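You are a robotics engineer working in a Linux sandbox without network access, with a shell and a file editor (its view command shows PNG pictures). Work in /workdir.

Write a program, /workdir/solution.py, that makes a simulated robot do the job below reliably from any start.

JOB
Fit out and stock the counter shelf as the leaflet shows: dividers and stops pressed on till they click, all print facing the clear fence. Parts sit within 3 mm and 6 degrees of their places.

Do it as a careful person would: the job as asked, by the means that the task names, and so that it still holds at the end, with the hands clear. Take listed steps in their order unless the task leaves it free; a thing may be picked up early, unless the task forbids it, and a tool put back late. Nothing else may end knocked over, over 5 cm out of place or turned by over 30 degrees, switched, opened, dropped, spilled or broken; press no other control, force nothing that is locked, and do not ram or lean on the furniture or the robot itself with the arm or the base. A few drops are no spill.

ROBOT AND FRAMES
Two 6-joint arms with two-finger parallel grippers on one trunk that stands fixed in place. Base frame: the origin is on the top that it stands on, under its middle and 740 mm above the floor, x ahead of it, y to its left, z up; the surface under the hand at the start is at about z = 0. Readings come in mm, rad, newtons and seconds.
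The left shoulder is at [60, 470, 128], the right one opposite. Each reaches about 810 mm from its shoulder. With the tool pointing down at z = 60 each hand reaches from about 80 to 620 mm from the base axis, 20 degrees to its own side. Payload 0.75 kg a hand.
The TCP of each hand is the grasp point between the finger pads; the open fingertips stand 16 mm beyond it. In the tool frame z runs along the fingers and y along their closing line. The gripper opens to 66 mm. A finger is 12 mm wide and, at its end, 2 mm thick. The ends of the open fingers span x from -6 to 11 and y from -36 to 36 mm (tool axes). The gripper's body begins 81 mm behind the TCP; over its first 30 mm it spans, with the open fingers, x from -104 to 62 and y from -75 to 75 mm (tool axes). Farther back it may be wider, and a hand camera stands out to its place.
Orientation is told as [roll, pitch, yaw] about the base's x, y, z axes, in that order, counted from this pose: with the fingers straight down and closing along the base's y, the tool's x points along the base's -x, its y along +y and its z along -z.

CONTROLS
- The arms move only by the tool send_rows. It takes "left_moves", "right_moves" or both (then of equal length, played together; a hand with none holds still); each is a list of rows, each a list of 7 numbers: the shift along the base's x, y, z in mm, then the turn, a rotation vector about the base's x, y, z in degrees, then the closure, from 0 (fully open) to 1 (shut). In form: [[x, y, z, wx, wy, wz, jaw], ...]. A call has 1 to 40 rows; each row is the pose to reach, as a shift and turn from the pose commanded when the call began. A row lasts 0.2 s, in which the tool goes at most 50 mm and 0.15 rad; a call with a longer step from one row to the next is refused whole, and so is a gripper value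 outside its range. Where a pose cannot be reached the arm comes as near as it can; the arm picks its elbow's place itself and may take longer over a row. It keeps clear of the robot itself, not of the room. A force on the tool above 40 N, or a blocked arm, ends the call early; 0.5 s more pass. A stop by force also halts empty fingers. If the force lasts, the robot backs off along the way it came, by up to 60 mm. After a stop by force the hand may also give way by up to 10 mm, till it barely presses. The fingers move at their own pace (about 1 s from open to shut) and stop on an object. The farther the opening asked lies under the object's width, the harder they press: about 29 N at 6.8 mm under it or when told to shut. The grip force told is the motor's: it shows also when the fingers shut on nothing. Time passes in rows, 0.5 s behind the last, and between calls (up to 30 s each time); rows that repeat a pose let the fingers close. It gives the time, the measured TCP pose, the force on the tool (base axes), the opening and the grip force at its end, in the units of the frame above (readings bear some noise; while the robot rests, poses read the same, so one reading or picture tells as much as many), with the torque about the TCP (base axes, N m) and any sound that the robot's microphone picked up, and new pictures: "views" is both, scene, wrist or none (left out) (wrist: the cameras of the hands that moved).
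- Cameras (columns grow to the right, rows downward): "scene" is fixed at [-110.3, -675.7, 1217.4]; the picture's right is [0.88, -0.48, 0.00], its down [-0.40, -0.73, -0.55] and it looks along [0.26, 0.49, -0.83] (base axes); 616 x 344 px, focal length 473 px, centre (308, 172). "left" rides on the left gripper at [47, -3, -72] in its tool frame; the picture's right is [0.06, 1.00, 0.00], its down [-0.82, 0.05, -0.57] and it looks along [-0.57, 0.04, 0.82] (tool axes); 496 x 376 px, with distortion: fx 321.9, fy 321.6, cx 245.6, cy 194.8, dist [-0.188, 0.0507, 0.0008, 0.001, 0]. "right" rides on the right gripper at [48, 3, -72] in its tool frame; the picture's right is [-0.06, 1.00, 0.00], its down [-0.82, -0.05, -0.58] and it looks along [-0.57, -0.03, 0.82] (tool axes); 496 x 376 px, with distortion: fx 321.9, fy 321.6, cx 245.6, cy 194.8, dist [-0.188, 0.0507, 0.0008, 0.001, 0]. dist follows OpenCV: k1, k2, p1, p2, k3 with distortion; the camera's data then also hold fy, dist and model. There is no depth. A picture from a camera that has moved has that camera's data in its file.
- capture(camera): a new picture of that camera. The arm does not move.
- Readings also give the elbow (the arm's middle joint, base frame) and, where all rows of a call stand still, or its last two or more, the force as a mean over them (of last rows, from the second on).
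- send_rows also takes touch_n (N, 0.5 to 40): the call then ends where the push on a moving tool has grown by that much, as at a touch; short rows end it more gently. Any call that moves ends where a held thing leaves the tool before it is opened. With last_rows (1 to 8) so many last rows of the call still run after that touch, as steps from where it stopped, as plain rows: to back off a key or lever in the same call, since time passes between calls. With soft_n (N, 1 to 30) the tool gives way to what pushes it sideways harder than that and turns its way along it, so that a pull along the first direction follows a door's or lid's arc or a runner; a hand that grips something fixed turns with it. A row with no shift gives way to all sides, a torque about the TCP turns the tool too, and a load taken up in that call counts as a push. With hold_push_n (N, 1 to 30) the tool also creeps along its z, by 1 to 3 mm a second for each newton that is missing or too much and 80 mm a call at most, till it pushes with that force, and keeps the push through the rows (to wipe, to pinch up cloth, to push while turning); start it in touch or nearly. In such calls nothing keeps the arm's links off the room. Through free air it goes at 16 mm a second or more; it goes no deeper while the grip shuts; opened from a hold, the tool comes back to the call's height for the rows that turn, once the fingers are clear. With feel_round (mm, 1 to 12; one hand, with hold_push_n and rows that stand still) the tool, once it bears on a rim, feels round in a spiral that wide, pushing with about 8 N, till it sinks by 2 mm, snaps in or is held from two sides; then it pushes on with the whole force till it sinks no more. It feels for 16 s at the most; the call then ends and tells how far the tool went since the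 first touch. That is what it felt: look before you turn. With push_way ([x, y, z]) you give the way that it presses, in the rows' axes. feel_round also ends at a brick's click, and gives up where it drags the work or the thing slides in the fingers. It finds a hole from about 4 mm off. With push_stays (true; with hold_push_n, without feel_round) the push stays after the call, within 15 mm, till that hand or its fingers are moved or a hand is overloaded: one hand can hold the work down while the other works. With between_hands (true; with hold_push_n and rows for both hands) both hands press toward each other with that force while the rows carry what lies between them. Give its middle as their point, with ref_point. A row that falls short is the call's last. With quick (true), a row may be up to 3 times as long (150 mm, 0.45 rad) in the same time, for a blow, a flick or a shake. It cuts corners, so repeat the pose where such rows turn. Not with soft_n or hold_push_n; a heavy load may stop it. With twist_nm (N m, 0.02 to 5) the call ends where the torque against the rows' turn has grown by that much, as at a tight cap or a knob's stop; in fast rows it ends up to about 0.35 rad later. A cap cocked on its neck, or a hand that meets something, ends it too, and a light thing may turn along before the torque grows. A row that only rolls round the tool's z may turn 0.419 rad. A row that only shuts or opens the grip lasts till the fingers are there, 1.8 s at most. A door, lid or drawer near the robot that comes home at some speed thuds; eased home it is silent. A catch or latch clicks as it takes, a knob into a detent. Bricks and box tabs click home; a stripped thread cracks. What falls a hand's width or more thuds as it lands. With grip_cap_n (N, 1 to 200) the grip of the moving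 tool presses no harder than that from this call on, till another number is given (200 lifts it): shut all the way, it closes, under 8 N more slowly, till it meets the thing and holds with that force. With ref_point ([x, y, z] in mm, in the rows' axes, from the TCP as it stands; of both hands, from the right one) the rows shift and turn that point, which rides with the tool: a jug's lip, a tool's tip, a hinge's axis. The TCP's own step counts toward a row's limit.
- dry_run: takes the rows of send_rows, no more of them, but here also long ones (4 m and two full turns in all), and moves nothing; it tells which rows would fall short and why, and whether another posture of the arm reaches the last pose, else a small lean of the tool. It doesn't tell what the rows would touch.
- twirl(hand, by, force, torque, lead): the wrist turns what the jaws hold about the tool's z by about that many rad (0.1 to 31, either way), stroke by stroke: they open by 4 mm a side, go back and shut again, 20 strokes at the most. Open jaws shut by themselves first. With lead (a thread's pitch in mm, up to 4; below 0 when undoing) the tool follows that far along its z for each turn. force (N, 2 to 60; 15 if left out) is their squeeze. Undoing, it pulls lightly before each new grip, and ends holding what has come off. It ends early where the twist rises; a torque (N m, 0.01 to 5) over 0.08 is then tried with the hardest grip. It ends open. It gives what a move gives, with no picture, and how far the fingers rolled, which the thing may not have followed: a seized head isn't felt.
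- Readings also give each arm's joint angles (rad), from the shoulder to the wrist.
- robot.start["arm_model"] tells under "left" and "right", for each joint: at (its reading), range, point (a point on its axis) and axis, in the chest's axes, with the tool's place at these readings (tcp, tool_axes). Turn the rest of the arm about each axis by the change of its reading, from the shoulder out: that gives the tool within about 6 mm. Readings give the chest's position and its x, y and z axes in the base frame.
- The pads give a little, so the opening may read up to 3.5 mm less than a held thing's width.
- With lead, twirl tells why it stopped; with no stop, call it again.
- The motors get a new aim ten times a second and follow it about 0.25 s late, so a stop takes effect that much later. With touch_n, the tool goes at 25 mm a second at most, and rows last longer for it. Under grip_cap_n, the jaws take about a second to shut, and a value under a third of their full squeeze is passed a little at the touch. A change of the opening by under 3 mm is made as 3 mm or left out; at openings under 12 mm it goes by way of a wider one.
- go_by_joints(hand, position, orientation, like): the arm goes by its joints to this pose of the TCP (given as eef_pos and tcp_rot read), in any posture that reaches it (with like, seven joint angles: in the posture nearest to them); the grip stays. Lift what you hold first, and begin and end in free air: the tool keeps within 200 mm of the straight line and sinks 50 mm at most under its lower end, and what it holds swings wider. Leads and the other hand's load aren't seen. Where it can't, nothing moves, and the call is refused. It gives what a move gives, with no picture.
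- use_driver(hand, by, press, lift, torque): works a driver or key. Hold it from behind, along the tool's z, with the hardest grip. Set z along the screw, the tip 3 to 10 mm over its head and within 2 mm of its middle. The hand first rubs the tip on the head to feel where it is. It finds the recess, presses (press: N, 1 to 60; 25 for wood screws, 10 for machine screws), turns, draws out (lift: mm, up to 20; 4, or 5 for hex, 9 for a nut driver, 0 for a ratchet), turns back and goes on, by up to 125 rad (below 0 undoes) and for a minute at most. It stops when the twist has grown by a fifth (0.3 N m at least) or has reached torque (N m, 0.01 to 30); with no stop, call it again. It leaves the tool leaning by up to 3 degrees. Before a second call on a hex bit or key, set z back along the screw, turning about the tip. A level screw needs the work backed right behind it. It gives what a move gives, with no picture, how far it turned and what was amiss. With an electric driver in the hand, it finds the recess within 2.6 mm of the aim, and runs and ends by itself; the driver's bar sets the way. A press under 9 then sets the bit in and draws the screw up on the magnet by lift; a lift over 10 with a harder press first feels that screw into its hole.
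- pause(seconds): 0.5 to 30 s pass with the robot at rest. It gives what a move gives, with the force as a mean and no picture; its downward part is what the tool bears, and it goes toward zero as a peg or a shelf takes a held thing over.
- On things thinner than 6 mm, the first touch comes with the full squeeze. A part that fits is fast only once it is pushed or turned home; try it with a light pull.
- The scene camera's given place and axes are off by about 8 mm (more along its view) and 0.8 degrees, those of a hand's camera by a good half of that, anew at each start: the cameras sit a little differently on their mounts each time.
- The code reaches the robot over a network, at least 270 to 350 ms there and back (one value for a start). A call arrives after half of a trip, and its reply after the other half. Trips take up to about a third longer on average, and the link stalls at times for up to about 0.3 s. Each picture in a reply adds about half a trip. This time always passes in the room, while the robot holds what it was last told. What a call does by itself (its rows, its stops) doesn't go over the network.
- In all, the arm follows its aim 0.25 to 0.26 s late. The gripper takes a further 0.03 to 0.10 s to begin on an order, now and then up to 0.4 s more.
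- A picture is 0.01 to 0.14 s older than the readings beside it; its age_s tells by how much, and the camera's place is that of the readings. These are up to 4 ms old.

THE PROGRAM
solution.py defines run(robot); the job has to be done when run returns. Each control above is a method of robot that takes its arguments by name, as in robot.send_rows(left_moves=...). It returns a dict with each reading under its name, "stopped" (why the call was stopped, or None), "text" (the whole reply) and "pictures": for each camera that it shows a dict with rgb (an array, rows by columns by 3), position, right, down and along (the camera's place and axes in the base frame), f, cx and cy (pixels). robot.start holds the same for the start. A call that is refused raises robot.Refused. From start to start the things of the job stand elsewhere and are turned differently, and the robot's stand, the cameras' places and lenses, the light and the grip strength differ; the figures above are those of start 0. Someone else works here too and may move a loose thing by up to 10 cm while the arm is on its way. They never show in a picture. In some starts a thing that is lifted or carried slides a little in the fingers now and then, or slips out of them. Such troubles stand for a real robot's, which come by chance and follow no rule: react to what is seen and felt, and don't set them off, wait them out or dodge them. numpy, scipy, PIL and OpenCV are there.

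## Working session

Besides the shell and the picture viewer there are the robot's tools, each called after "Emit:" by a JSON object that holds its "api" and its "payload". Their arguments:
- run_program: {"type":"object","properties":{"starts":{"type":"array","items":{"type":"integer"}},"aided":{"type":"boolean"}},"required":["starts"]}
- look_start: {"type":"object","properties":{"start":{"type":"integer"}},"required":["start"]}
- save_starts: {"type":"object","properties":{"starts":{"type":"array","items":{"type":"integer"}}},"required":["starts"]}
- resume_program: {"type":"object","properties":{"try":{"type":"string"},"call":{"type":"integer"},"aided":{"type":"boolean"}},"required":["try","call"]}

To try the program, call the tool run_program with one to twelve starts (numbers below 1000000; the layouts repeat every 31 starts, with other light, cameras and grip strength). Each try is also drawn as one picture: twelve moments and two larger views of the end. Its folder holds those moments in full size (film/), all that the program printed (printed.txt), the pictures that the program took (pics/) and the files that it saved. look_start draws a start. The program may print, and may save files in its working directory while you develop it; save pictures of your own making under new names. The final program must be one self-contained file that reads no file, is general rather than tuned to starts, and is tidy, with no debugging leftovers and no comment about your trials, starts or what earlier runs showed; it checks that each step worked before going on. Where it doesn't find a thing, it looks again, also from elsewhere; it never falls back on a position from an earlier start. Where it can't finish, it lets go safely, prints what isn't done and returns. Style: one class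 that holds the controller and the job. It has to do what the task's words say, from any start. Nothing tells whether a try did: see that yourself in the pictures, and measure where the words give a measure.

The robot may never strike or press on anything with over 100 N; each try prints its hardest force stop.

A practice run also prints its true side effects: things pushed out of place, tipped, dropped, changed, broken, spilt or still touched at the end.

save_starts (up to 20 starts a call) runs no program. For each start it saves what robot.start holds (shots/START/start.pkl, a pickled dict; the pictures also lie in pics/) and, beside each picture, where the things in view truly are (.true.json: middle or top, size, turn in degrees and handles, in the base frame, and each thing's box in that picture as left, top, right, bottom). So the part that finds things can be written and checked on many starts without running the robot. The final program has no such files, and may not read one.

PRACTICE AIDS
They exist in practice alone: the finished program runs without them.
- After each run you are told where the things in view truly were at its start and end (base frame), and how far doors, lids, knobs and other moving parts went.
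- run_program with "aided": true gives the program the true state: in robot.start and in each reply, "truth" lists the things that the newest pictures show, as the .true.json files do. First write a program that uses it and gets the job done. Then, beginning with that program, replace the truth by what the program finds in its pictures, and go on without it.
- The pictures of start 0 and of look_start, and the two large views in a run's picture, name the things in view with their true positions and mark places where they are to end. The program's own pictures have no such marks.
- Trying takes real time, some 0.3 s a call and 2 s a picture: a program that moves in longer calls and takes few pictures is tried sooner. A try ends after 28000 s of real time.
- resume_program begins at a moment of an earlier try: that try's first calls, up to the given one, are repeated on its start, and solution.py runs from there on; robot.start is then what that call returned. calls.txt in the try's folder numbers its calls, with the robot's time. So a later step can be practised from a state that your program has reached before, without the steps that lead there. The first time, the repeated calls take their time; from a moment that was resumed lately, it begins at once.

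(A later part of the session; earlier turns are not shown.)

```bash
cd /workdir && cat src/b_shapes.py src/c_vision.py
```

```text
# ---------------------------------------------------------------- shapes
# A shape holds its boxes and samples of its edges. Each sample is a row: point, tangent, the
# normals of its two faces, the way to its brighter side (zero if unknown) and a weight.

UP = np.array([0, 0, 1.0])
NOWHERE = np.zeros(3)


def edge(a, b, normals, spacing, bright=NOWHERE, weight=1.0):
    a, b = np.array(a, float), np.array(b, float)
    count = max(1, round(norm(b - a) / spacing))
    return [np.r_[a + (b - a) * (k + .5) / count, (b - a) / norm(b - a), normals[0], normals[1], bright, weight]
            for k in range(count)]


def rectangle(x, y, a, b, z):
    return [(x - a, y - b, z), (x + a, y - b, z), (x + a, y + b, z), (x - a, y + b, z)]


def loft(rings, spacing, weights=1.0, lit=None):
    """Edges of the convex solid through rings of corners; lit is its 'cap' or 'band' if that is bright."""
    rings = np.array(rings, float)
    count, corners = rings.shape[:2]
    weights = np.broadcast_to(weights, count)

    def normal(*face):
        v = np.cross(face, np.roll(face, -1, 0)).sum(0)
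        return v / norm(v) * np.sign(v @ (np.mean(face, 0) - rings.mean((0, 1))))

    faces = [[normal(*rings[0])] * corners]
    faces += [[normal(a[k - 1], a[k], b[k], b[k - 1]) for k in range(corners)] for a, b in zip(rings, rings[1:])]
    faces += [[normal(*rings[-1])] * corners]
    rows = []
    for r, k in itertools.product(range(count), range(corners)):
        below, above, bright = faces[r][k], faces[r + 1][k], NOWHERE
        if lit == 'cap' and r == count - 1:
            bright = -below * (1, 1, 0)
        if lit == 'band' and max(below[2], above[2]) > .7:
            bright = -below if r == 0 else -above
        rows += edge(rings[r, k - 1], rings[r, k], (below, above), spacing, bright, weights[r])
        if r < count - 1:
            beside = faces[r + 1][(k + 1) % corners]
            if above @ beside < .5 and norm(rings[r + 1, k] - rings[r, k]) > 2.7:
                rows += edge(rings[r, k], rings[r + 1, k], (above, beside), spacing, NOWHERE, weights[r])
    return rows


def block(x, y, a, b, z0, z1, spacing, weights=1.0):
    rows = loft([rectangle(x, y, a, b, z0), rectangle(x, y, a, b, z1)], spacing, weights)
    return rows, [((x - a, y - b, z0), (x + a, y + b, z1))]


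def slot(y, a, b, z0, z1, inner_a, inner_b, spacing):
    rows, boxes = block(0, y, a, b, z0, z1, spacing, (.5, 1))
    rim = np.array(rectangle(0, y, inner_a, inner_b, z1))
    for k in range(4):
        rows += edge(rim[k - 1], rim[k], (UP, UP), spacing, np.cross(rim[k] - rim[k - 1], UP))
    return rows, boxes


def peg(x, y, a, b, spacing):
    rings = [rectangle(x, y, a, b, DECK), rectangle(x, y, a, b, PEG_TOP - 2.4),
             rectangle(x, y, a - .9, b - .9, PEG_TOP)]
    return loft(rings, spacing, (.4, .6, 1), 'cap'), [((x - a, y - b, DECK), (x + a, y + b, PEG_TOP - 2.4))]


def blade(a, z0, z1, radius, spacing, lit=None):
    """An upright plate, 3 mm thick, with rounded upper corners."""
    arc = [(a - radius * (1 - np.cos(t)), z1 - radius * (1 - np.sin(t))) for t in np.linspace(0, np.pi / 2, 5)]
    outline = [(-a, z0), (a, z0)] + arc + [(-x, z) for x, z in arc[::-1]]
    rows = loft([[(x, y, z) for x, z in outline] for y in (-1.5, 1.5)], spacing, 1.0, lit)
    return rows, [((-a, -1.5, z0), (a, 1.5, z1 - radius)), ((-a + .6 * radius, -1.5, z0), (a - .6 * radius, 1.5, z1))]


def shape_from(rows, solids):
    corners = np.vstack([apply(box, [(-1, -1, -1), (1, 1, 1)]) for box in solids] or [rows[:, :3]])
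    return Record(rows=rows, points=rows[:, :3], tangents=rows[:, 3:6], normals=(rows[:, 6:9], rows[:, 9:12]),
                  bright=rows[:, 12:15], weights=rows[:, 15], solids=np.array(solids),
                  low=corners.min(0), high=corners.max(0), middle=(corners.min(0) + corners.max(0)) / 2)


def make_shape(*pieces):
    return shape_from(np.array([row for piece in pieces for row in piece[0]]),
                      [solid(np.eye(4), *box) for piece in pieces for box in piece[1]])


def joined(shape, part, T):
    """The shape with a part added at this pose."""
    vectors = part.rows[:, 3:15].reshape(-1, 4, 3) @ T[:3, :3].T
    rows = np.c_[apply(T, part.points), vectors.reshape(-1, 12), part.weights / 2]
    return shape_from(np.vstack([shape.rows, rows]), [*shape.solids, *T @ part.solids])


def finger_edges(opening):
    rows, back = [], (-UP, -UP)
    for side in (1, -1):
        far, near = np.array([[-1.9, side * (opening / 2 + .55), TIP[2]], [8.26, side * (opening / 2 + 1.5), TIP[2]]])
        outer, inner = np.array([5, side * 10.95, -25]), np.array([-12.55, side * 3.45, -35])
        rows += edge(near + .08 * outer, near + outer, back, 1.5, (1, 0, 0))
        rows += edge(far + .06 * inner, far + inner, back, 1.5, (0, -side, 0))
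        rows += edge(far + (1.5, 0, 0), far + (9.5, 0, 0), back, 1.3, (0, -side, 0))
    return make_shape((rows, []))


# The shelf's frame: x along it, y from the fence back to the header, z up from the table.
DECK, PEG_TOP = 18.0, 26.0
RAILS, RAIL_Y = (-133.5, -24.5, 44.5, 133.5), .3
STUDS, STUD_Y = (-79.0, 10.0, 89.0), 1.0
FENCE_Y, HEADER_Y, PACK_Y = -64.2, 66.7, -32.6
# The holder's frame: x along it, y from its fence to its header, z up from the table.
HOLDER_FLOOR, HOLDER_SLOTS = 8.0, 24.0
PACK_SIZES = {'green': (90, 45, 68), 'blue': (50, 45, 90), 'red': (70, 45, 75)}

SHAPES = {
    'shelf': make_shape(block(0, 0, 148.2, 78.2, 3, DECK, 5, (.3, 1)),
                        slot(FENCE_Y, 140, 6.4, DECK, 28, 136, 2.7, 5),
                        slot(HEADER_Y, 94.8, 6.4, DECK, 38, 90.9, 2.5, 5),
                        *[peg(x, RAIL_Y, 2.75, 45, 4) for x in RAILS],
                        *[peg(x, STUD_Y, 11.8, 4.3, 3) for x in STUDS]),
    'holder': make_shape(block(0, 0, 144.8, 37.3, 0, HOLDER_FLOOR, 5, (.4, 1)),
                         block(0, -HOLDER_SLOTS, 140.5, 7, HOLDER_FLOOR, 24.4, 5),
                         block(0, HOLDER_SLOTS, 95.5, 7, HOLDER_FLOOR, 24.4, 5)),
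    'stop': make_shape(block(0, 0, 16, 8.2, 0, 11, 2), blade(16, 11, 42, 8, 2)),
    'divider': make_shape(block(0, 0, 48.9, 7, 0, 10.8, 3, .7), blade(54, 10.8, 55, 12.2, 3, 'band')),
    'fence': make_shape(block(0, 0, 135, 2, 0, 34, 4)),
    'header': make_shape(block(0, 0, 90, 2, 0, 135, 4)),
    **{kind: make_shape(block(0, 0, a / 2, b / 2, 0, c, 3, (.5, 1))) for kind, (a, b, c) in PACK_SIZES.items()},
}


def solids_of(kind, T):
    return list(T @ SHAPES[kind].solids)


# ---------------------------------------------------------------- pictures

def make_view(picture):
    axes = np.array([picture['right'], picture['down'], picture['along']]).T
    rgb = np.ascontiguousarray(picture['rgb'])
    return Record(rgb=rgb, pose=pose(Rotation.from_matrix(axes).as_matrix(), picture['position']),
                  focal=np.array([picture['f'], picture.get('fy', picture['f'])]),
                  centre=np.array([picture['cx'], picture['cy']]),
                  lens=np.array(picture.get('dist', np.zeros(5)), float),
                  covered=np.zeros(rgb.shape[:2], bool), others=[], slopes=None, tints=None)


def project(view, points):
    """Pixels of points in the base frame, and their depths."""
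    P = (points - view.pose[:3, 3]) @ view.pose[:3, :3]
    depth = np.maximum(P[..., 2], 1.0)
    x, y = P[..., 0] / depth, P[..., 1] / depth
    r = np.minimum(x * x + y * y, 1.8)
    k1, k2, p1, p2, k3 = view.lens
    gain = 1 + r * (k1 + r * (k2 + r * k3))
    bent = np.stack([x * gain + 2 * p1 * x * y + p2 * (r + 2 * x * x),
                     y * gain + p1 * (r + 2 * y * y) + 2 * p2 * x * y], -1)
    return bent * view.focal + view.centre, P[..., 2]


def in_sight(view, points):
    """Which points fall on a part of the picture that the hand's own fingers leave free."""
    pixels, depth = project(view, points)
    height, width = view.covered.shape
    u, v = np.clip(pixels[..., 0], 0, width - 1).astype(int), np.clip(pixels[..., 1], 0, height - 1).astype(int)
    return (depth > 20) & (u > 2) & (u < width - 4) & (v > 2) & (v < height - 4) & ~view.covered[v, u]


def sample(image, pixels):
    grid = pixels.astype(np.float32).reshape(-1, pixels.shape[-2], 2)
    return cv2.remap(image, grid, None, cv2.INTER_LINEAR).reshape(pixels.shape[:-1] + image.shape[2:])


def finger_cover(view, tool, opening):
    """The pixels that the hand's own fingers fill."""
    wedge = np.zeros(view.covered.shape, np.uint8)
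    for side in (1, -1):
        def corners(z, side=side):
            x0, x1, inner, outer = finger_section(z, opening)
            return [(x0, side * (inner + .045 * (TIP[2] - z)), z), (x1 - 1, side * (outer - 1), z),
                    (x1, side * inner, z), (x0, side * outer, z)]
        for z in np.arange(TIP[2], -50, -8):
            pixels, depth = project(view, apply(tool, corners(z) + corners(z - 8)))
            if (depth > 8).all():
                cv2.fillConvexPoly(wedge, cv2.convexHull(np.round(pixels).astype(np.int32)), 1)
    dark = (cv2.blur(view.rgb, (3, 3)).max(2) < 55).astype(np.uint8)
    dark = cv2.morphologyEx(dark, cv2.MORPH_OPEN, np.ones((15, 15), np.uint8))
    dark[:int(view.centre[1])] = 0
    wedge |= dark & cv2.dilate(wedge, np.ones((61, 61), np.uint8))
    return cv2.dilate(wedge, cv2.getStructuringElement(cv2.MORPH_ELLIPSE, (9, 9))) > 0


def slopes(view):
    """Colour gradients along the columns and rows, relative to the brightness round about."""
    if view.slopes is None:
        image = cv2.GaussianBlur(view.rgb.astype(np.float32), (0, 0), .5)
        level = 32 * (cv2.GaussianBlur(image.mean(2), (0, 0), 8)[..., None] + 25)
        view.slopes = cv2.Scharr(image, -1, 1, 0) / level, cv2.Scharr(image, -1, 0, 1) / level
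    return view.slopes


def visible_samples(view, shape, T, blockers):
    eye, points = apply(inverse(T), view.pose[:3, 3]), apply(T, shape.points)
    way = eye - shape.points
    way /= np.linalg.norm(way, axis=1)[:, None]
    facing = np.maximum(*[(way * n).sum(1) for n in shape.normals]) > .01
    index = np.flatnonzero(facing & (np.abs((way * shape.tangents).sum(1)) < .985) & in_sight(view, points))
    index = index[~hidden(eye, shape.points[index], shape.solids, -.3)]
    return index[~hidden(view.pose[:3, 3], points[index], [*blockers, *view.others], 1.0)]


def find_edges(view, shape, T, index, reach):
    """For each edge sample: its normal in the picture, and the places and strengths of edges along that."""
    points = apply(T, shape.points[index])
    pixels = project(view, points)[0]
    along = project(view, points + .3 * shape.tangents[index] @ T[:3, :3].T)[0] - pixels
    along /= np.linalg.norm(along, axis=1)[:, None] + 1e-9
    across = np.c_[-along[:, 1], along[:, 0]]
    bright = ((project(view, points + .01 * shape.bright[index] @ T[:3, :3].T)[0] - pixels) * across).sum(1)
    offsets = np.arange(-reach - 1, reach + 1.01, .5)
    line = pixels[:, None] + offsets[None, :, None] * across[:, None]
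    du, dv = [sum(sample(slope, line + s * along[:, None]) for s in (-1.5, 0, 1.5)) / 3 for slope in slopes(view)]
    rise = du * across[:, 0, None, None] + dv * across[:, 1, None, None]
    skew = du * along[:, 0, None, None] + dv * along[:, 1, None, None]
    size = np.sqrt((rise ** 2).mean(2))
    middle = size[:, 1:-1]
    strength = np.maximum(middle - 1.5 * np.sqrt((skew ** 2).mean(2))[:, 1:-1], 0)
    strength *= (middle > size[:, :-2]) & (middle >= size[:, 2:])
    strength *= np.where(rise.sum(2)[:, 1:-1] * bright[:, None] < -1e-9, .03, 1)
    strength *= sample(view.covered.astype(np.float32), line)[:, 1:-1] < .5
    best, rows = np.argsort(-strength, axis=1)[:, :4], np.arange(len(index))[:, None]
    before, peak, after = size[rows, best], size[rows, best + 1], size[rows, best + 2]
    fine = np.clip(.5 * (before - after) / np.minimum(before - 2 * peak + after, -1e-9), -.5, .5)
    strength = strength[rows, best]
    strength = strength ** 2 / (strength ** 2 + .012 ** 2) * (strength / (strength[:, :1] + 1e-9)) ** .4
    return across, (pixels * across).sum(1)[:, None] + offsets[best + 1] + .5 * fine, strength


def edge_terms(view, shape, T, edges, frame, width):
    """Normal equations for a move of the shape, in the given frame, onto the edges; and the weight found and sought."""
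    index, across, places, strength = edges
    points, axes, weights = apply(T, shape.points[index]), frame[:3, :3], shape.weights[index]
    here = (project(view, points + np.vstack([NOWHERE, .05 * axes.T])[:, None])[0] * across).sum(2)
    slope = (here[1:] - here[0]).T / .05
    J = np.c_[slope, np.cross((points - frame[:3, 3]) @ axes, slope)]
    gaps = places - here[0][:, None]
    likely = strength * np.exp(-.5 * (gaps / width) ** 2)
    mass = likely.sum(1)
    weighted = J.T * (.3 * weights * mass / (mass + .15) / width ** 2)
    found = weights @ (strength * np.exp(-.5 * (gaps / .8) ** 2)).max(1)
    return weighted @ J, weighted @ ((likely * gaps).sum(1) / (mass + 1e-9)), found, weights.sum()


def edges_of(view, shape, T, reach, blockers):
    index = visible_samples(view, shape, T, blockers)
    return (index, *find_edges(view, shape, T, index, reach)) if len(index) > 3 else None


def widths(reach):
    return np.geomspace(.6 * reach, max(.25 * reach, .5), 4)


def twist_in(frame, T, guess):
    """The move, in the given frame, that leads from the guess to T."""
    change = inverse(frame) @ T @ inverse(guess) @ frame
    return np.r_[change[:3, 3], cv2.Rodrigues(change[:3, :3])[0][:, 0]]


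def twisted(frame, twist, T):
    return frame @ from_twist(twist) @ inverse(frame) @ T


def fit_shape(views, shape, guess, frame, spread, reaches=(8, 4, 2), blockers=(), start=None):
    """Lays the shape's edges on those in the views.

    spread tells how far the pose may lie from the guess, as shifts and turns in the given frame.
    The result holds the pose, the share of the visible edges that were found and their count.
    """
    T, prior = guess if start is None else start, np.diag(1 / np.array(spread, float) ** 2)
    result = Record(pose=T, score=0.0, count=0, information=prior)
    for reach in reaches:
        seen = [(view, edges) for view in views if (edges := edges_of(view, shape, T, reach, blockers))]
        if not seen:
            return result
        for width in widths(reach):
            H, g, found, sought = map(sum, zip(*[edge_terms(view, shape, T, edges, frame, width) for view, edges in seen]))
            T = twisted(frame, np.linalg.solve(H + prior, g - prior @ twist_in(frame, T, guess)), T)
        result = Record(pose=rigid(T), score=found / sought, count=sum(len(edges[0]) for _, edges in seen),
                        information=H + prior)
    return result


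def fit_together(own, witness, bodies, frame, spread):
    """Refines the bodies (shape, pose, guess, spread, blockers) and the witness's pose, which has this spread."""
    movers = [*bodies, witness]
    prior = np.diag(1 / np.r_[np.ravel([body.spread for body in bodies]), spread] ** 2)
    blocks = np.eye(len(prior)).reshape(len(movers), 6, -1)
    for reach in (3, 2):
        seen = [(view, body, block - (view is witness) * blocks[-1], edges)
                for body, block in zip(bodies, blocks) for view in (own, witness)
                if (edges := edges_of(view, body.shape, body.pose, reach, body.blockers))]
        for width in widths(reach):
            H, g = prior.copy(), -prior @ np.ravel([twist_in(frame, mover.pose, mover.guess) for mover in movers])
            for view, body, block, edges in seen:
                terms = edge_terms(view, body.shape, body.pose, edges, frame, width)
                H, g = H + block.T @ terms[0] @ block, g + block.T @ terms[1]
            for mover, twist in zip(movers, np.linalg.solve(H, g).reshape(-1, 6)):
                mover.pose = rigid(twisted(frame, twist, mover.pose))


def best_fit(views, shape, guess, frame, spread, tries, reaches=(8, 4, 2), blockers=()):
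    """The best of several fits that begin at poses scattered round the guess."""
    draws = np.random.default_rng(0).normal(size=(tries, 6)) * spread * .7
    draws[0] = 0
    fits = [fit_shape(views, shape, guess, frame, spread, reaches, blockers, twisted(frame, d, guess)) for d in draws]
    most = max(fit.count for fit in fits) + 1
    return max(fits, key=lambda fit: fit.score * min(1, 1.25 * fit.count / most))
```

```bash
cd /workdir && cat src/c_wsearch.py src/d_paths.py
```

```text
# ---------------------------------------------------------------- colours and plans
# A tint is (red over green, blue over green, lightness), each as a logarithm and relative to the table.

COLOURS = {
    'shelf': ((-.25, .065, -2.2), (.0, .25, .15)),
    'holder': ((.09, -.42, -.9), (.3, -.07, .2)),
    'stop': ((.32, -2.5, -1.4), (1.0, -.2, .3)),
    'green': ((-1.5, -1.3, -1.1), (-.25, -.2, .3)),
    'blue': ((-.9, .28, -1.5), (-.05, 1.2, .3)),
    'red': ((.42, -.06, -1.6), (2.2, .45, .3)),
    'band': ((-.15, -3.0, -1.4), (.15, -.7, .2)),
    'table': ((-.03, -.035, -.5), (.03, .02, .25)),
    'paper': ((-.02, .0, .06), (.08, .09, .9)),
}
WORK_AREA = (-70, -720), (720, 620)


def log_tints(rgb):
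    red, green, blue = np.moveaxis(np.log(rgb.astype(np.float32) + 8), -1, 0)
    return np.stack([red - green, blue - green, (red + green + blue) / 3], -1)


def table_tint(views):
    """The commonest tint of the table's top in these views."""
    cells = plan_cells((100, -500), (500, 500), 0, 15).reshape(-1, 3)
    tints = np.vstack([log_tints(sample(cv2.blur(view.rgb, (5, 5)), project(view, cells)[0]))[in_sight(view, cells)]
                       for view in views])
    tint = np.median(tints, 0)
    for width in (2, 1, 1):
        tint = np.median(tints[(np.abs(tints - tint) < width * np.array([.025, .025, .3])).all(1)], 0)
    return tint


def tints(view):
    if view.tints is None:
        view.tints = log_tints(cv2.GaussianBlur(view.rgb.astype(np.float32), (0, 0), .9)) - view.hand.table
    return view.tints


def coloured(view, colour):
    low, high = COLOURS[colour]
    return ((tints(view) > low) & (tints(view) < high)).all(2).astype(np.float32)


def bright_lines(view):
    """How far each pixel stands out as part of a thin, pale line."""
    light = cv2.GaussianBlur(log_tints(view.rgb)[..., 2], (0, 0), .7)
    ridge = cv2.morphologyEx(light, cv2.MORPH_TOPHAT, cv2.getStructuringElement(cv2.MORPH_ELLIPSE, (9, 9)))
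    pale = (np.abs(tints(view)[..., :2] - (0, .03)) < .06).all(2) & (tints(view)[..., 2] > -.1)
    return cv2.dilate(np.clip(ridge / .12, 0, 1) * pale, np.ones((2, 2))).astype(np.float32)


def plan_cells(low, high, z, size):
    x, y = np.meshgrid(np.arange(low[0], high[0], size), np.arange(low[1], high[1], size))
    return np.stack([x, y, np.full_like(x, z)], -1).astype(float)


def plan_of(views, images, cells):
    """The mean of the images over a level grid of cells, and by how much the views see each cell."""
    total, seen = np.zeros((2, *cells.shape[:2]), np.float32)
    for view, image in zip(views, images):
        distance = np.linalg.norm(cells - view.pose[:3, 3], axis=2)
        weight = in_sight(view, cells) * np.minimum(1, (450 / distance) ** 4)
        total += weight * sample(image, project(view, cells)[0])
        seen += weight
    return total / (seen + 1e-6), seen


def best_places(plan, cells, template, angles, count):
    """The poses, with their scores, at which a template of rectangles (x0, y0, x1, y1, weight) fits best."""
    size = cells[0, 1, 0] - cells[0, 0, 0]
    reach = int(1.42 * np.abs(np.array(template)[:, :4]).max() / size) + 1
    x, y = np.meshgrid(*[np.arange(-reach, reach + 1) * size] * 2)
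    scores, apart = [], np.maximum(1.9 * np.array(template[0][2:4]), 14)
    for angle in np.radians(angles):
        u, v = x * np.cos(angle) + y * np.sin(angle), y * np.cos(angle) - x * np.sin(angle)
        kernel = np.zeros_like(u)
        for x0, y0, x1, y1, weight in template:
            inside = (np.clip(np.minimum(u - x0, x1 - u) / size + .5, 0, 1)
                      * np.clip(np.minimum(v - y0, y1 - v) / size + .5, 0, 1))
            kernel += weight * inside / inside.sum()
        scores.append(cv2.filter2D(plan, -1, kernel, borderType=cv2.BORDER_CONSTANT))
    best, which, places = np.max(scores, 0), np.argmax(scores, 0), []
    for _ in range(count):
        k = np.unravel_index(best.argmax(), best.shape)
        places.append((float(best[k]), on_table(*cells[k][:2], angles[which[k]])))
        best[(np.abs(apply(inverse(places[-1][1]), cells)[..., :2]) < apart).all(2)] = -1
    return places


def outlined(a, b, rim):
    """A template for a rectangle with half sides a and b that stands out from a rim round it."""
    share = a * b / ((a + rim) * (b + rim) - a * b)
    return [(-a, -b, a, b, 1 + share), (-a - rim, -b - rim, a + rim, b + rim, -1 - share)]


def lying(kind):
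    """The pose of a stop or divider that lies on its side, centred over the origin."""
    top, foot = SHAPES[kind].high[2], SHAPES[kind].high[1]
    tilt = np.arctan((foot - 1.5) / (top - 11))
    T = about('x', 90 + np.degrees(tilt)) @ shift(z=-top / 2)
    return shift(z=-apply(T, [(0, -1.5, top)])[0, 2]) @ T


def search_plan(colour, height, cell, template, step, least, poses):
    return Record(colour=colour, height=height, cell=cell, template=template, angles=np.arange(0, 180, step),
                  least=least, poses=poses)


EITHER_WAY = [np.eye(4), about('z', 180)]
SEARCHES = {
    'shelf': search_plan('shelf', DECK, 6, outlined(148, 78, 25), 5, .3, EITHER_WAY),
    'holder': search_plan('holder', 12, 4, outlined(145, 37, 15), 3, .25, EITHER_WAY),
    'divider': search_plan(None, 55, 2, [(-46, -1.5, 46, 1.5, 1.5), (-62, -7, 62, 7, -1.5)], 2, .2, [np.eye(4)]),
    'stop': search_plan('stop', 8, 3, outlined(17, 20, 8), 15, .3,
                        [about('z', degrees) @ lying('stop') for degrees in range(0, 360, 30)]),
    **{kind: search_plan(kind, c, 3, outlined(a / 2, b / 2, 10), 6, .25,
                         [about('z', degrees) for degrees in (0, 90, 45, -45)])
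       for kind, (a, b, c) in PACK_SIZES.items()},
}
RESTING = (8, 8, 1.5, .01, .01, .15)


def likely_places(kind, views, area, count):
    """Poses on the table where the views' colours suggest a thing of this kind."""
    spec = SEARCHES[kind]
    cells = plan_cells(*area, spec.height, spec.cell)
    plan, seen = plan_of(views, [coloured(v, spec.colour) if spec.colour else bright_lines(v) for v in views], cells)
    places = best_places(plan * (seen > .03), cells, spec.template, spec.angles, count)
    return [(score, place) for score, place in places if score > spec.least]


def best_views(views, kind, T, blockers, count):
    """The views that show the most of a thing at this pose, from nearest by."""
    worth = [len(visible_samples(view, SHAPES[kind], T, blockers)) / norm(view.pose[:3, 3] - T[:3, 3])
             for view in views]
    return [views[k] for k in np.argsort(worth)[::-1][:count] if worth[k] > .3 * max(worth)]


def search(kind, views, area, count, blockers):
    """Fits of the things of this kind in the area, the best first."""
    fits = []
    for likeness, place in likely_places(kind, views, area, count):
        poses = [place @ T for T in SEARCHES[kind].poses]
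        near = best_views(views, kind, poses[0], blockers, 4)
        fit = max((fit_shape(near, SHAPES[kind], T, place, RESTING, (7, 4, 2), blockers) for T in poses),
                  key=lambda fit: fit.score)
        fit.likeness = likeness
        if all(norm(fit.pose[:3, 3] - other.pose[:3, 3]) > 15 for other in fits):
            fits.append(fit)
    return sorted(fits, key=lambda fit: -fit.score * fit.likeness)


def face_tints(views, T, low, high, blockers):
    """Tints on a patch of a thing's front (at -y) or back, from the views that face it."""
    points = apply(T, np.random.default_rng(0).uniform(low, high, (60, 3)))
    normal, found = T[:3, 1] * np.sign(low[1]), [np.zeros((0, 3))]
    for view in views:
        way = view.pose[:3, 3] - points.mean(0)
        if normal @ way > .2 * norm(way) and norm(way) < 650:
            free = in_sight(view, points) & ~hidden(view.pose[:3, 3], points, blockers + view.others, 2.0)
            found.append(sample(tints(view), project(view, points)[0])[free])
    return np.vstack(found)


def print_evidence(views, kind, T, blockers):
    """Above zero if the print lies on the front at this pose, below if on the back; near zero if unseen."""
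    a, b, top = SHAPES[kind].high
    evidence = 0.0
    for side in (-1, 1):
        low, high = (top - 42, top - 14) if kind == 'header' else (12, top - 12)
        found = face_tints(views, T, (11 - a, side * b, low), (a - 11, side * b, high), blockers)
        if len(found) > 15:
            printed = (np.abs(found[:, :2] - (0, .02)).max(1) > .12).mean()
            evidence += -side * (printed - .5) * min(len(found), 120) / 60
    return evidence


def find_leaflets(views):
    """Solids for the leaflets, which lean back from the edge where the table's colour ends."""
    cells = plan_cells((330, -700), (720, 900), 0, 5)
    paper, table = [plan_of(views, [coloured(v, colour) for v in views], cells)[0] for colour in ('paper', 'table')]
    template = [(-210, 5, 210, 70, 1.3), (-210, -35, 210, -5, -.7), (-240, 0, -212, 30, -.1), (212, 0, 240, 30, -.1)]
    places = best_places(paper * (1 - table) - .5 * table, cells, template, np.arange(-120, -59, 2), 2)
    return [solid(place @ about('x', -28), (-218, -3, 0), (218, 90, 303)) for score, place in places if score > .45]


def bare_table(views, cells):
    """How surely each cell shows the bare table."""
    return plan_of(views, [coloured(view, 'table') for view in views], cells)[0]


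# ---------------------------------------------------------------- paths

TRUNK = [solid(np.eye(4), (-52, -52, 0), (52, 52, 100)), solid(np.eye(4), (-250, -45, 0), (25, 45, 800))]
UNSEEN_TABLE = [solid(np.eye(4), (-100, -900, 0), (900, 900, 150)), solid(np.eye(4), (480, -900, 0), (900, 900, 265))]
SIGHT = 20.0
FLOOR = 88.0


def tool_pose(position, yaw, pitch=0.0):
    return shift(*position) @ about('z', yaw) @ about('y', pitch) @ DOWN


def looking_pose(hand, target, distance, azimuth, elevation):
    """The tool's pose that shows the target in the free part of the hand's picture."""
    T = tool_pose(target, azimuth, elevation + SIGHT - 90)
    return T @ shift(*(-hand.camera[:3, 3] - distance * about('y', -SIGHT)[:3, 2]))


def spaced(arm, waypoints, pace):
    """Joint angles along the waypoints, about pace mm apart."""
    dense = [waypoints[0]]
    for a, b in zip(waypoints, waypoints[1:]):
        dense += list(np.linspace(a, b, 2 + int(np.abs(b - a).max() / .1))[1:])
    poses = [forward(arm, q)[0] for q in dense]
    steps = [difference(b, a) for a, b in zip(poses, poses[1:])]
    lengths = np.cumsum([0] + [max(norm(d[:3]), 330 * norm(d[3:]), 1e-6) for d in steps])
    marks = np.linspace(0, lengths[-1], 2 + int(lengths[-1] / pace))[1:]
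    return np.array([np.interp(marks, lengths, joint) for joint in np.array(dense).T]).T


def straight_line(arm, q, goal):
    """Joint angles that lead the tool straight to the goal, or None."""
    start = forward(arm, q)[0]
    way, line = difference(goal, start), []
    for part in np.linspace(0, 1, 2 + int(max(norm(way[:3]), 200 * norm(way[3:])) / 15))[1:]:
        q = solve_joints(arm, moved(start, way * part), q)
        if q is None:
            return None
        line.append(q)
    return line


def hand_solids(hand):
    """The gripper and what it holds, in the tool's frame."""
    held = solids_of(hand.held.kind, hand.held.in_hand) if hand.held else []
    return np.array([*gripper_solids(hand.opening), *held])


def link_solid(a, b, radius):
    way = (b - a) / norm(b - a)
    side = np.cross(way, (0, 0, 1) if abs(way[2]) < .9 else (1, 0, 0))
    side /= norm(side)
    return solid(pose(np.c_[way, side, np.cross(way, side)], a), (-radius,) * 3, (norm(b - a) + radius, radius, radius))


def arm_solids(arm, q, opening):
    T, _, points = forward(arm, q)
    corners = [points[1] * (1, 1, 0), *points[1:5]]
    return [*T @ gripper_solids(opening), *[link_solid(a, b, 42) for a, b in zip(corners, corners[1:])]]


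def arm_room(arm, carried, q, solids):
    """The tool's pose, and how far the forearm and what it carries are from the solids and from the table."""
    T, _, joints = forward(arm, q)
    moving = np.array([*T @ carried, link_solid(joints[2], joints[4], 36)])
    return Record(pose=T, gap=clearance(moving, solids), height=lowest(moving))


def raised(arm, q, height, pull):
    """The posture with the wrist that much higher and nearer its shoulder, or None."""
    T, _, joints = forward(arm, q)
    out = (joints[4] - joints[1]) * (1, 1, 0)
    return solve_joints(arm, shift(*(UP * height - pull * out / norm(out))) @ T, q)


def find_route(arm, carried, start, goal, solids, margin=30.0):
    """Waypoints in joint angles from start to goal that keep the margin and the floor, as far as the two ends allow."""
    solids = np.array(solids)
    ends = [arm_room(arm, carried, q, solids) for q in (start, goal)]

    def free(a, b):
        for q in spaced(arm, [a, b], 20):
            room, gap, height = arm_room(arm, carried, q, solids), margin, FLOOR
            for end in ends:
                way = difference(room.pose, end.pose)
                gap = min(gap, min(end.gap, .75 * end.gap) - 1.5 + .1 * norm(way[:3]))
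                height = min(height, end.height - 3 + 2 * max(0, norm(way[:2]) + 100 * norm(way[3:]) - 15))
            if room.gap < gap or room.height < height:
                return False
        return True

    def exits(q):
        lifted = [raised(arm, q, height, pull) for height, pull in
                  ((50, 0), (100, 0), (60, 40), (150, 0), (130, 70), (200, 130), (120, 170), (0, 110), (260, 220))]
        backed = solve_joints(arm, forward(arm, q)[0] @ shift(z=-90), q)
        return [q] + [end for end in (*lifted[:2], backed, *lifted[2:]) if end is not None and free(q, end)]

    if free(start, goal):
        return [goal]
    pairs = sorted(itertools.product(enumerate(exits(start)), enumerate(exits(goal))), key=lambda p: p[0][0] + p[1][0])
    for (_, a), (_, b) in pairs:
        if free(a, b):
            return [a, b, goal]
    for (_, a), (_, b) in pairs[::3]:
        folded = [np.r_[q[0], -.45, 1.6, 0, 1.9, q[5]] for q in (a, b)]
        if free(a, folded[0]) and free(*folded) and free(folded[1], b):
            return [a, *folded, b, goal]
    return None


# ---------------------------------------------------------------- calibration

def corrected_arm(hand, errors):
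    """The arm up to the true fingers, given the errors of its six joints and of its camera's mount."""
    mount = hand.camera @ from_twist(errors[6:]) @ inverse(hand.camera)
    return Record(**{**vars(hand.model), 'zero': hand.model.zero - errors[:6],
                     'tool': hand.model.tool @ mount})


ERROR_SPREAD = np.array([.03, .015, .015, .05, .05, .05, 4, 4, 6, .006, .006, .006])
SIGHTING_SPREAD = np.array([.6, .6, .6, .002, .002, .002])


def make_sighting(view, fit):
    """The shelf as the camera sees it, and the weights for a misfit, taken in the shelf's frame."""
    camera = inverse(fit.pose) @ view.pose
    R = camera[:3, :3]
    carry = np.block([[R, np.cross(camera[:3, 3], R.T).T], [np.zeros((3, 3)), R]]) * SIGHTING_SPREAD
    covariance = np.linalg.inv(fit.information) + carry @ carry.T
    return Record(hand=view.hand, q=view.q, shelf=inverse(camera), weights=np.linalg.inv(np.linalg.cholesky(covariance)))


def fit_errors(hands, sightings, shelf):
    """The errors of each arm and the shelf's pose that explain the sightings, and each one's misfit."""
    def misfits(x):
        arms = {hand.name: corrected_arm(hand, errors * ERROR_SPREAD) for hand, errors in zip(hands, x[3:].reshape(-1, 12))}
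        T = on_table(*x[:3])
        return np.array([s.weights @ twist_in(T, forward(arms[s.hand.name], s.q)[0] @ s.hand.camera @ s.shelf, T)
                         for s in sightings])

    def residuals(x):
        rows = misfits(x)
        squares = (rows ** 2).sum(1, keepdims=True) / 30 + 1e-9
        return np.r_[(rows * np.sqrt(np.log1p(squares) / squares)).ravel(), x[3:]]

    x = np.concatenate([[*shelf[:2, 3], heading(shelf)], *[hand.errors / ERROR_SPREAD for hand in hands]])
    x = least_squares(lambda x: np.r_[misfits(x).ravel(), x[3:]], x, loss='soft_l1', f_scale=3, max_nfev=15).x
    x = least_squares(residuals, x, max_nfev=15).x
    return x[3:].reshape(-1, 12) * ERROR_SPREAD, on_table(*x[:3]), np.linalg.norm(misfits(x), axis=1)
```

```bash
cd /workdir && cat src/d_plan.py src/e_control.py
```

```text
# ---------------------------------------------------------------- grasps

# Where each part belongs, in the shelf's frame and in the leaflet's order.
PLACES = {
    'stop': [shift(x, STUD_Y, DECK) for x in STUDS],
    'divider': [shift(x, RAIL_Y, DECK) @ about('z', 90) for x in RAILS],
    'fence': [shift(0, FENCE_Y, DECK)],
    **{kind: [shift(x, PACK_Y, DECK)] for kind, x in zip(PACK_SIZES, STUDS)},
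    'header': [shift(0, HEADER_Y, DECK)],
}
PRINTED, CLICKING, PANELS = (*PACK_SIZES, 'header'), ('stop', 'divider'), ('fence', 'header')

# For a part that stands: the fingertips' height on it and their places along it, the tool's greatest lean,
# the play on each side as they come down, and the height over its seat at which it enters its place.
HOLDS = {
    'stop': Record(height=22, along=(0,), lean=30, play=9, entry=8),
    'divider': Record(height=35, along=(0, 38), lean=35, play=9, entry=8),
    'fence': Record(height=23.5, along=(0, 30, 55, 65, 75, 85, 95, 105), lean=40, play=6, entry=10),
    'header': Record(height=112, along=(0, 20, 40, 60), lean=35, play=10, entry=20),
    'green': Record(height=47, along=(0, 12, 25), lean=50, play=10.5, entry=55),
    'blue': Record(height=68, along=(0, 8), lean=50, play=10.5, entry=55),
    'red': Record(height=54, along=(0, 10, 18), lean=50, play=10.5, entry=55),
}
RISE = 40.0
SPARE_TRAVEL = np.array([.005, .05, .03, .05, .04, .1])


def make_grasp(tips, lean, width, play, cost):
    """A grasp whose fingertips lie at the pose tips, in the part's frame, and close along its y."""
    return Record(pose=tips @ about('y', lean) @ DOWN @ shift(*-TIP), tips=tips[:3, 3], width=width,
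                  opening=min(width + 2 * play, FULL_OPENING), cost=cost + (lean / 15) ** 2)


def standing_grasps(kind):
    hold, (a, b, _) = HOLDS[kind], SHAPES[kind].high
    places, leans = {side * x for x in hold.along for side in (1, -1)}, range(-hold.lean, hold.lean + 1, 5)
    ways = [(yaw, 2 * b if kind in PACK_SIZES else 3.5) for yaw in (0, 180)]
    grasps = [make_grasp(about('z', yaw) @ shift(x, 0, hold.height), lean, width, hold.play, (3 * x / a) ** 2)
              for (yaw, width), x, lean in itertools.product(ways, places, leans)]
    grasps = [grasp for grasp in grasps if clearance(grasp.pose @ GRIPPER_BODY, SHAPES[kind].solids) > 8]
    return sorted(grasps, key=lambda grasp: grasp.cost)


def lying_grasps():
    """Grasps across the foot of a stop that lies on its side."""
    T = lying('stop')
    foot = apply(T, (0, 0, 7))
    grasps = [make_grasp(inverse(T) @ shift(0, foot[1], 3.5 + 5.5 * np.sin(np.radians(abs(lean)))) @ about('z', yaw)
                         @ about('x', skew), lean, 32, 9, (skew / 5) ** 2)
              for yaw in (90, 270) for lean in range(-40, 41, 5) for skew in (0, 5, -5, 10, -10)]
    return sorted(grasps, key=lambda grasp: grasp.cost)


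STANDING_GRASPS = {kind: standing_grasps(kind) for kind in HOLDS}
LYING_GRASPS = {'stop': lying_grasps()}


def stands(T):
    return T[2, 2] > .9


def grasps_at(kind, T):
    return STANDING_GRASPS[kind] if stands(T) else LYING_GRASPS.get(kind, [])


def reaches(arm, T, opening, solids, rise=RISE, room=2.5):
    """Whether the tool can come straight down to this pose from that much higher."""
    q = natural_joints(arm, T)
    if q is None or np.min([q - arm.limits[:, 0], arm.limits[:, 1] - q] - SPARE_TRAVEL) < 0:
        return False
    lifts = np.array([shift(z=z) @ T for z in (0, rise / 2, rise)])[:, None]
    body = arm_room(arm, GRIPPER_BODY, q, solids)
    return (body.gap > 2 * room and body.height > 15 and clearance(lifts @ GRIPPER_BODY, solids) > 2 * room
            and clearance(lifts @ finger_solids(opening), solids) > room
            and solve_joints(arm, shift(z=rise) @ T, q) is not None)


def pinched(in_hand, grasp):
    """The part's pose in the hand once the shut fingers have squared and centred it."""
    way = in_hand[:3, :3] @ np.round(grasp.pose[:3, 1])
    tips = apply(in_hand, grasp.tips)
    return rigid(shift(tips[0], 0, tips[2]) @ pose(turn(np.cross(way, (0, 1, 0)))) @ shift(*-tips) @ in_hand)


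def find_meeting(giver, taker, solids):
    """A pose in the air at which a part can pass from one hold (hand and grasp) to the other, or None."""
    holds = (giver, taker)
    own, other = [hold.grasp.pose @ gripper_solids(hold.grasp.opening) for hold in holds]
    apart = [taker.grasp.pose @ shift(z=-back) @ gripper_solids(taker.grasp.opening) for back in (0, RISE)]
    if clearance(apart, own) < 5 or clearance(own[:len(GRIPPER_BODY)], other) < 15:
        return None
    tips = (giver.grasp.tips + taker.grasp.tips) / 2
    wrists = [apply(hold.grasp.pose, (0, 0, -200)) - tips for hold in holds]
    across = unit(wrists[0] - wrists[1]) * SIDE[giver.hand.name]
    ahead = unit(np.cross(across, wrists[0] + wrists[1]))
    upright = inverse(pose(np.c_[ahead, across, np.cross(ahead, across)], tips))
    for (x, y, z), yaw, pitch in MEETINGS:
        T = shift(x, y, z) @ about('z', yaw) @ about('y', pitch) @ upright
        postures = [natural_joints(hold.hand.arm, T @ hold.grasp.pose) for hold in holds]
        if all(q is not None and np.min([q - hold.hand.arm.limits[:, 0], hold.hand.arm.limits[:, 1] - q]) > .1
               and solve_joints(hold.hand.arm, T @ hold.grasp.pose @ shift(z=-2 * RISE), q) is not None
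               and (room := arm_room(hold.hand.arm, gripper_solids(hold.grasp.opening), q, solids)).gap > 40
               and room.height > FLOOR for hold, q in zip(holds, postures)):
            return T
    return None


MEETINGS = [((x, y, z), yaw, pitch) for z in (135, 190, 290) for yaw in (0, 25, -25) for pitch in (0, -20)
            for x in (300, 370, 230) for y in (0, 60, -60)]


# ---------------------------------------------------------------- where to look from

SURVEY = [(240, -30, 0), (450, -8, 0), (450, 22, 0), (240, 25, 0), (320, -15, -150), (330, 40, -70), (450, 48, 0),
          (460, 66, -70), (460, 72, 0), (430, 72, 85), (320, 50, 150), (240, 72, 35), (260, 62, 0)]
SECOND_SURVEY = [(340, -40, 50), (440, 5, 60), (340, 10, 0), (440, 35, -50), (440, 40, 130), (340, 55, 20),
                 (450, 70, 150), (340, 72, -110), (220, 45, 100), (220, 0, -90)]
SHELF_VIEWS = [(0, 42, 400), (35, 55, 330), (70, 65, 300), (130, 75, 290), (0, 70, 290), (-30, 50, 330),
               (-70, 60, 320), (-130, 75, 290)]
OUTLOOKS = list(itertools.product(range(0, 360, 20), ((70, 240), (50, 230), (32, 230), (60, 320), (40, 310), (25, 320),
                                                      (50, 420), (32, 420))))
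ROUGH_VIEW = np.array([12, 12, 10, .045, .045, .05])
TRUE_VIEW = np.array([2.5, 2.5, 2.5, .008, .008, .008])
IN_HAND = np.array([4, .4, 4, .012, .08, .012])
FREE = (50, 50, 50, .3, .3, .3)
WIDE = (24, 12, 6, 3, 2)


def make_thing(kind, T):
    return Record(kind=kind, pose=T, in_hand=None, place=None, sure=kind not in PRINTED)


# ---------------------------------------------------------------- the controller and the job

class ShelfFitter:
    def __init__(self, robot):
        self.robot = robot
        self.hands = {}
        for name in HANDS:
            model = make_arm(robot.start['arm_model'][name], np.array(robot.start['chest position']))
            self.hands[name] = Record(name=name, model=model, arm=model, errors=np.zeros(12), jaw=0.0,
                                      lead=np.zeros(6), fingers=np.eye(4), held=None)
        self.left, self.right = self.hands.values()
        self.read(robot.start)
        for hand in self.hands.values():
            hand.aim = hand.q.copy()
            hand.camera = inverse(forward(hand.model, hand.q)[0]) @ make_view(robot.start['pictures'][hand.name]).pose
        self.things, self.views, self.shelf = [], [], None
        self.body = TRUNK + [solid(shift(*hand.model.points[1][:2]), (-a, -a, 0), (a, a, top))
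                             for hand in self.hands.values() for a, top in ((72, 12), (48, 165))]
        self.fixtures = self.body + UNSEEN_TABLE

    # ------------------------------------------------------------ moving

    def read(self, reply):
        self.reply = reply
        for name, hand in self.hands.items():
            R = Rotation.from_euler('xyz', reply[f'{name}_tcp_rot']).as_matrix()
            q = np.array(reply[f'{name}_joint angles'])[JOINTS]
            T, J, _ = forward(hand.model, q)
            error = difference(pose(R, reply[f'{name}_eef_pos']) @ DOWN, T) * POSE_WEIGHTS
            J = J * POSE_WEIGHTS[:, None]
            hand.q = q + np.linalg.solve(J.T @ J + 25 * np.eye(6), J.T @ error)
            hand.opening = reply[f'{name}_opening']

    def other(self, hand):
        return self.hands[OTHER[hand.name]]

    def tool(self, hand):
        return forward(hand.arm, hand.q)[0]

    def send(self, hand, aims, **options):
        """Commands these joint angles in turn. False if the arm was stopped or fell short."""
        for first in range(0, len(aims), 40):
            start = forward(hand.model, hand.aim)[0]
            steps = [difference(forward(hand.model, aim)[0], start) for aim in aims[first:first + 40]]
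            rows = [[*map(float, np.r_[step[:3], np.degrees(step[3:])]), hand.jaw] for step in steps]
            self.read(self.robot.send_rows(**{f'{hand.name}_moves': rows}, **options))
            hand.aim = aims[first + len(rows) - 1].copy()
            if self.reply['stopped'] or 'out of reach' in self.reply['text']:
                hand.aim = hand.q.copy()
                return False
        return True

    def follow(self, hand, waypoints, pace=40.0, **options):
        """Leads the joints along the waypoints, pace mm a row, with each aim ahead by the joint's dead band."""
        start, lead, aims = hand.q, hand.lead, []
        hand.aim, path = start + lead, spaced(hand.model, [start, *waypoints], pace)
        for before, q in zip([start, *path], path):
            lead = np.clip(lead + 8 * (q - before), -DEAD_BAND, DEAD_BAND)
            aims.append(q + lead)
        done = self.send(hand, aims + aims[-1:], **options)
        slack = np.clip(hand.aim - hand.q, -.8 * DEAD_BAND, .8 * DEAD_BAND)
        stuck = (np.abs(hand.q - start) < .002) & (np.abs(path - start).max() < .3)
        hand.lead = np.where(stuck, slack, lead) if done else np.zeros(6)
        return done

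    def glide(self, hand, goal, pace=12.0, **options):
        """Takes the tool to the goal in a straight line."""
        line = straight_line(hand.arm, hand.q, goal)
        return line is not None and self.follow(hand, line, pace, **options)

    def settle(self, hand, goal, point=TIP, within=(.5, .5, 1.5, .012, .012, .006)):
        """Trims the joints till the point, given in the tool's frame, lies at its goal. The wrist does most."""
        for _ in range(8):
            T, J, _ = forward(hand.arm, hand.q)
            error = difference(goal @ shift(*point), T @ shift(*point)) / within
            if np.abs(error).max() < 1:
                return True
            J = np.vstack([J[:3] + np.cross(J[3:].T, T[:3, :3] @ point).T, J[3:]]) / np.array(within)[:, None]
            step = np.linalg.solve(J.T @ J + np.diag(1 / TRIM ** 2), J.T @ error)
            against = (step * hand.lead < 0) & (np.abs(step) < .35 * DEAD_BAND)
            step = np.linalg.solve(J.T @ J + np.diag(1 / TRIM ** 2 + 1e9 * against), J.T @ error)
            if not self.follow(hand, [hand.q + step], 12):
                return False
        return False

    def set_opening(self, hand, opening, **options):
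        hand.jaw = float(np.clip(1 - opening / FULL_OPENING, 0, 1))
        self.send(hand, [hand.aim] * 2, **options)

    def solids_of_arm(self, hand):
        return arm_solids(hand.arm, hand.q, hand.opening)

    def obstacles(self, hand, but=()):
        solids = self.fixtures + self.solids_of_arm(self.other(hand))
        for thing in self.things:
            if not any(thing is exempt for exempt in (hand.held, *but)):
                solids += solids_of(thing.kind, self.pose_of(thing))
        return solids

    def pose_of(self, thing):
        holders = [hand for hand in self.hands.values() if hand.held is thing]
        return self.tool(holders[0]) @ thing.in_hand if holders else thing.pose

    def travel(self, hand, goal, but=()):
        """Takes the hand round all obstacles to the goal, a pose or joint angles."""
        q = goal if goal.ndim == 1 else natural_joints(hand.arm, goal)
        route = None if q is None else find_route(hand.arm, hand_solids(hand), hand.q, q, self.obstacles(hand, but))
        return route is not None and self.follow(hand, route)

    def park(self, hand):
        return self.travel(hand, tool_pose((330, SIDE[hand.name] * 520, 330), 0))

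    # ------------------------------------------------------------ looking

    def capture(self, hand):
        view = make_view(self.robot.capture(camera=hand.name)['pictures'][hand.name])
        view.hand, view.q, view.others = hand, hand.q.copy(), self.solids_of_arm(self.other(hand))
        view.pose = self.tool(hand) @ hand.camera
        view.covered = finger_cover(view, self.tool(hand), hand.opening)
        return view

    def find_fingers(self, hand):
        """Measures where the open fingers stand before the hand's camera."""
        view, T = self.capture(hand), self.tool(hand)
        view.covered[:] = False
        fit = best_fit([view], finger_edges(hand.opening), T, T, (6, 6, 8, .006, .006, .006), 12, (24, 12, 6, 3, 2))
        if fit.score > .7:
            hand.fingers = inverse(T) @ fit.pose
            hand.camera = inverse(hand.fingers) @ hand.camera
            hand.arm = corrected_arm(hand, hand.errors)
        return fit.score > .7

    def look_from(self, hand, poses):
        """A view from the first of these tool poses that the hand gets to, or None."""
        for T in poses:
            if self.travel(hand, T):
                return self.capture(hand)
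        return None

    def sweep(self, hand, stations):
        """Views of the table from stations given as radius and azimuth about the shoulder, and the hand's roll."""
        views, side = [], SIDE[hand.name]
        for radius, azimuth, roll in stations:
            place = apply(on_table(*hand.model.points[1][:2], -side * azimuth), (radius, 0, 305))
            views.append(self.look_from(hand, [tool_pose(place, -side * (azimuth + roll))]))
        self.park(hand)
        return [view for view in views if view]

    def bearing(self, hand, point):
        """The azimuth, in degrees, of a point as seen from the hand's shoulder."""
        x, y, _ = point - hand.model.points[1]
        return np.degrees(np.arctan2(y, x))

    # ------------------------------------------------------------ taking stock

    def survey(self):
        """Calibrates the hands and finds all things. True if the shelf was found."""
        for hand in self.hands.values():
            self.park(hand)
        for hand in self.hands.values():
            for yaw in (0, -60, 60):
                if self.travel(hand, tool_pose((300, SIDE[hand.name] * 400, 320), yaw * SIDE[hand.name])):
                    if self.find_fingers(hand):
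                        break
            views = self.sweep(hand, SURVEY)
            hand.table = table_tint(views)
            self.views += views
        if not self.calibrate():
            for hand in self.hands.values():
                self.views += self.sweep(hand, SECOND_SURVEY)
            if not self.calibrate():
                return False
        self.fixtures = self.body + find_leaflets(self.views)
        return True

    def calibrate(self):
        """Finds the shelf and, from how the cameras see it, the errors of both arms."""
        shape, trials = SHAPES['shelf'], []
        for _, place in likely_places('shelf', self.views, WORK_AREA, 1):
            for view, way in itertools.product(best_views(self.views, 'shelf', place, [], 3), EITHER_WAY):
                trials.append((best_fit([view], shape, place @ way, view.pose, ROUGH_VIEW, 10, WIDE).score, place @ way))
        if not trials or max(score for score, _ in trials) < .55:
            return False
        shelf = max(trials, key=lambda trial: trial[0])[1]
        for hand in self.hands.values():
            middle = shelf[:3, 3] + UP * DECK
            for azimuth, elevation, distance in SHELF_VIEWS:
                azimuth = self.bearing(hand, middle) - SIDE[hand.name] * azimuth
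                view = self.look_from(hand, [looking_pose(hand, middle, distance + more, azimuth, elevation - more / 8)
                                             for more in (0, 60, 130, 200)])
                self.views += [view] if view else []
            self.park(hand)
        sightings = {}
        for count, tries, spread in ((3, 12, ROUGH_VIEW), (6, 5, ROUGH_VIEW / 3), (14, 1, ROUGH_VIEW / 6)):
            for hand in self.hands.values():
                for view in best_views([v for v in self.views if v.hand is hand], 'shelf', shelf, [], count):
                    if id(view) not in sightings:
                        fit = best_fit([view], shape, shelf, view.pose, spread, tries, WIDE[2 * (tries == 1):])
                        fit = fit_shape([view], shape, fit.pose, fit.pose, FREE, (3, 2))
                        if fit.score > .55 and fit.count > 300:
                            sightings[id(view)] = make_sighting(view, fit)
            if not sightings:
                return False
            errors, shelf, _ = fit_errors(list(self.hands.values()), list(sightings.values()), shelf)
            for hand, own in zip(self.hands.values(), errors):
                hand.errors, hand.arm = own, corrected_arm(hand, own)
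            for view in self.views:
                view.pose = forward(view.hand.arm, view.q)[0] @ view.hand.camera
        self.shelf = make_thing('shelf', shelf)
        self.things = [self.shelf]
        return all(sum(s.hand is hand for s in sightings.values()) >= 3 for hand in self.hands.values())
```

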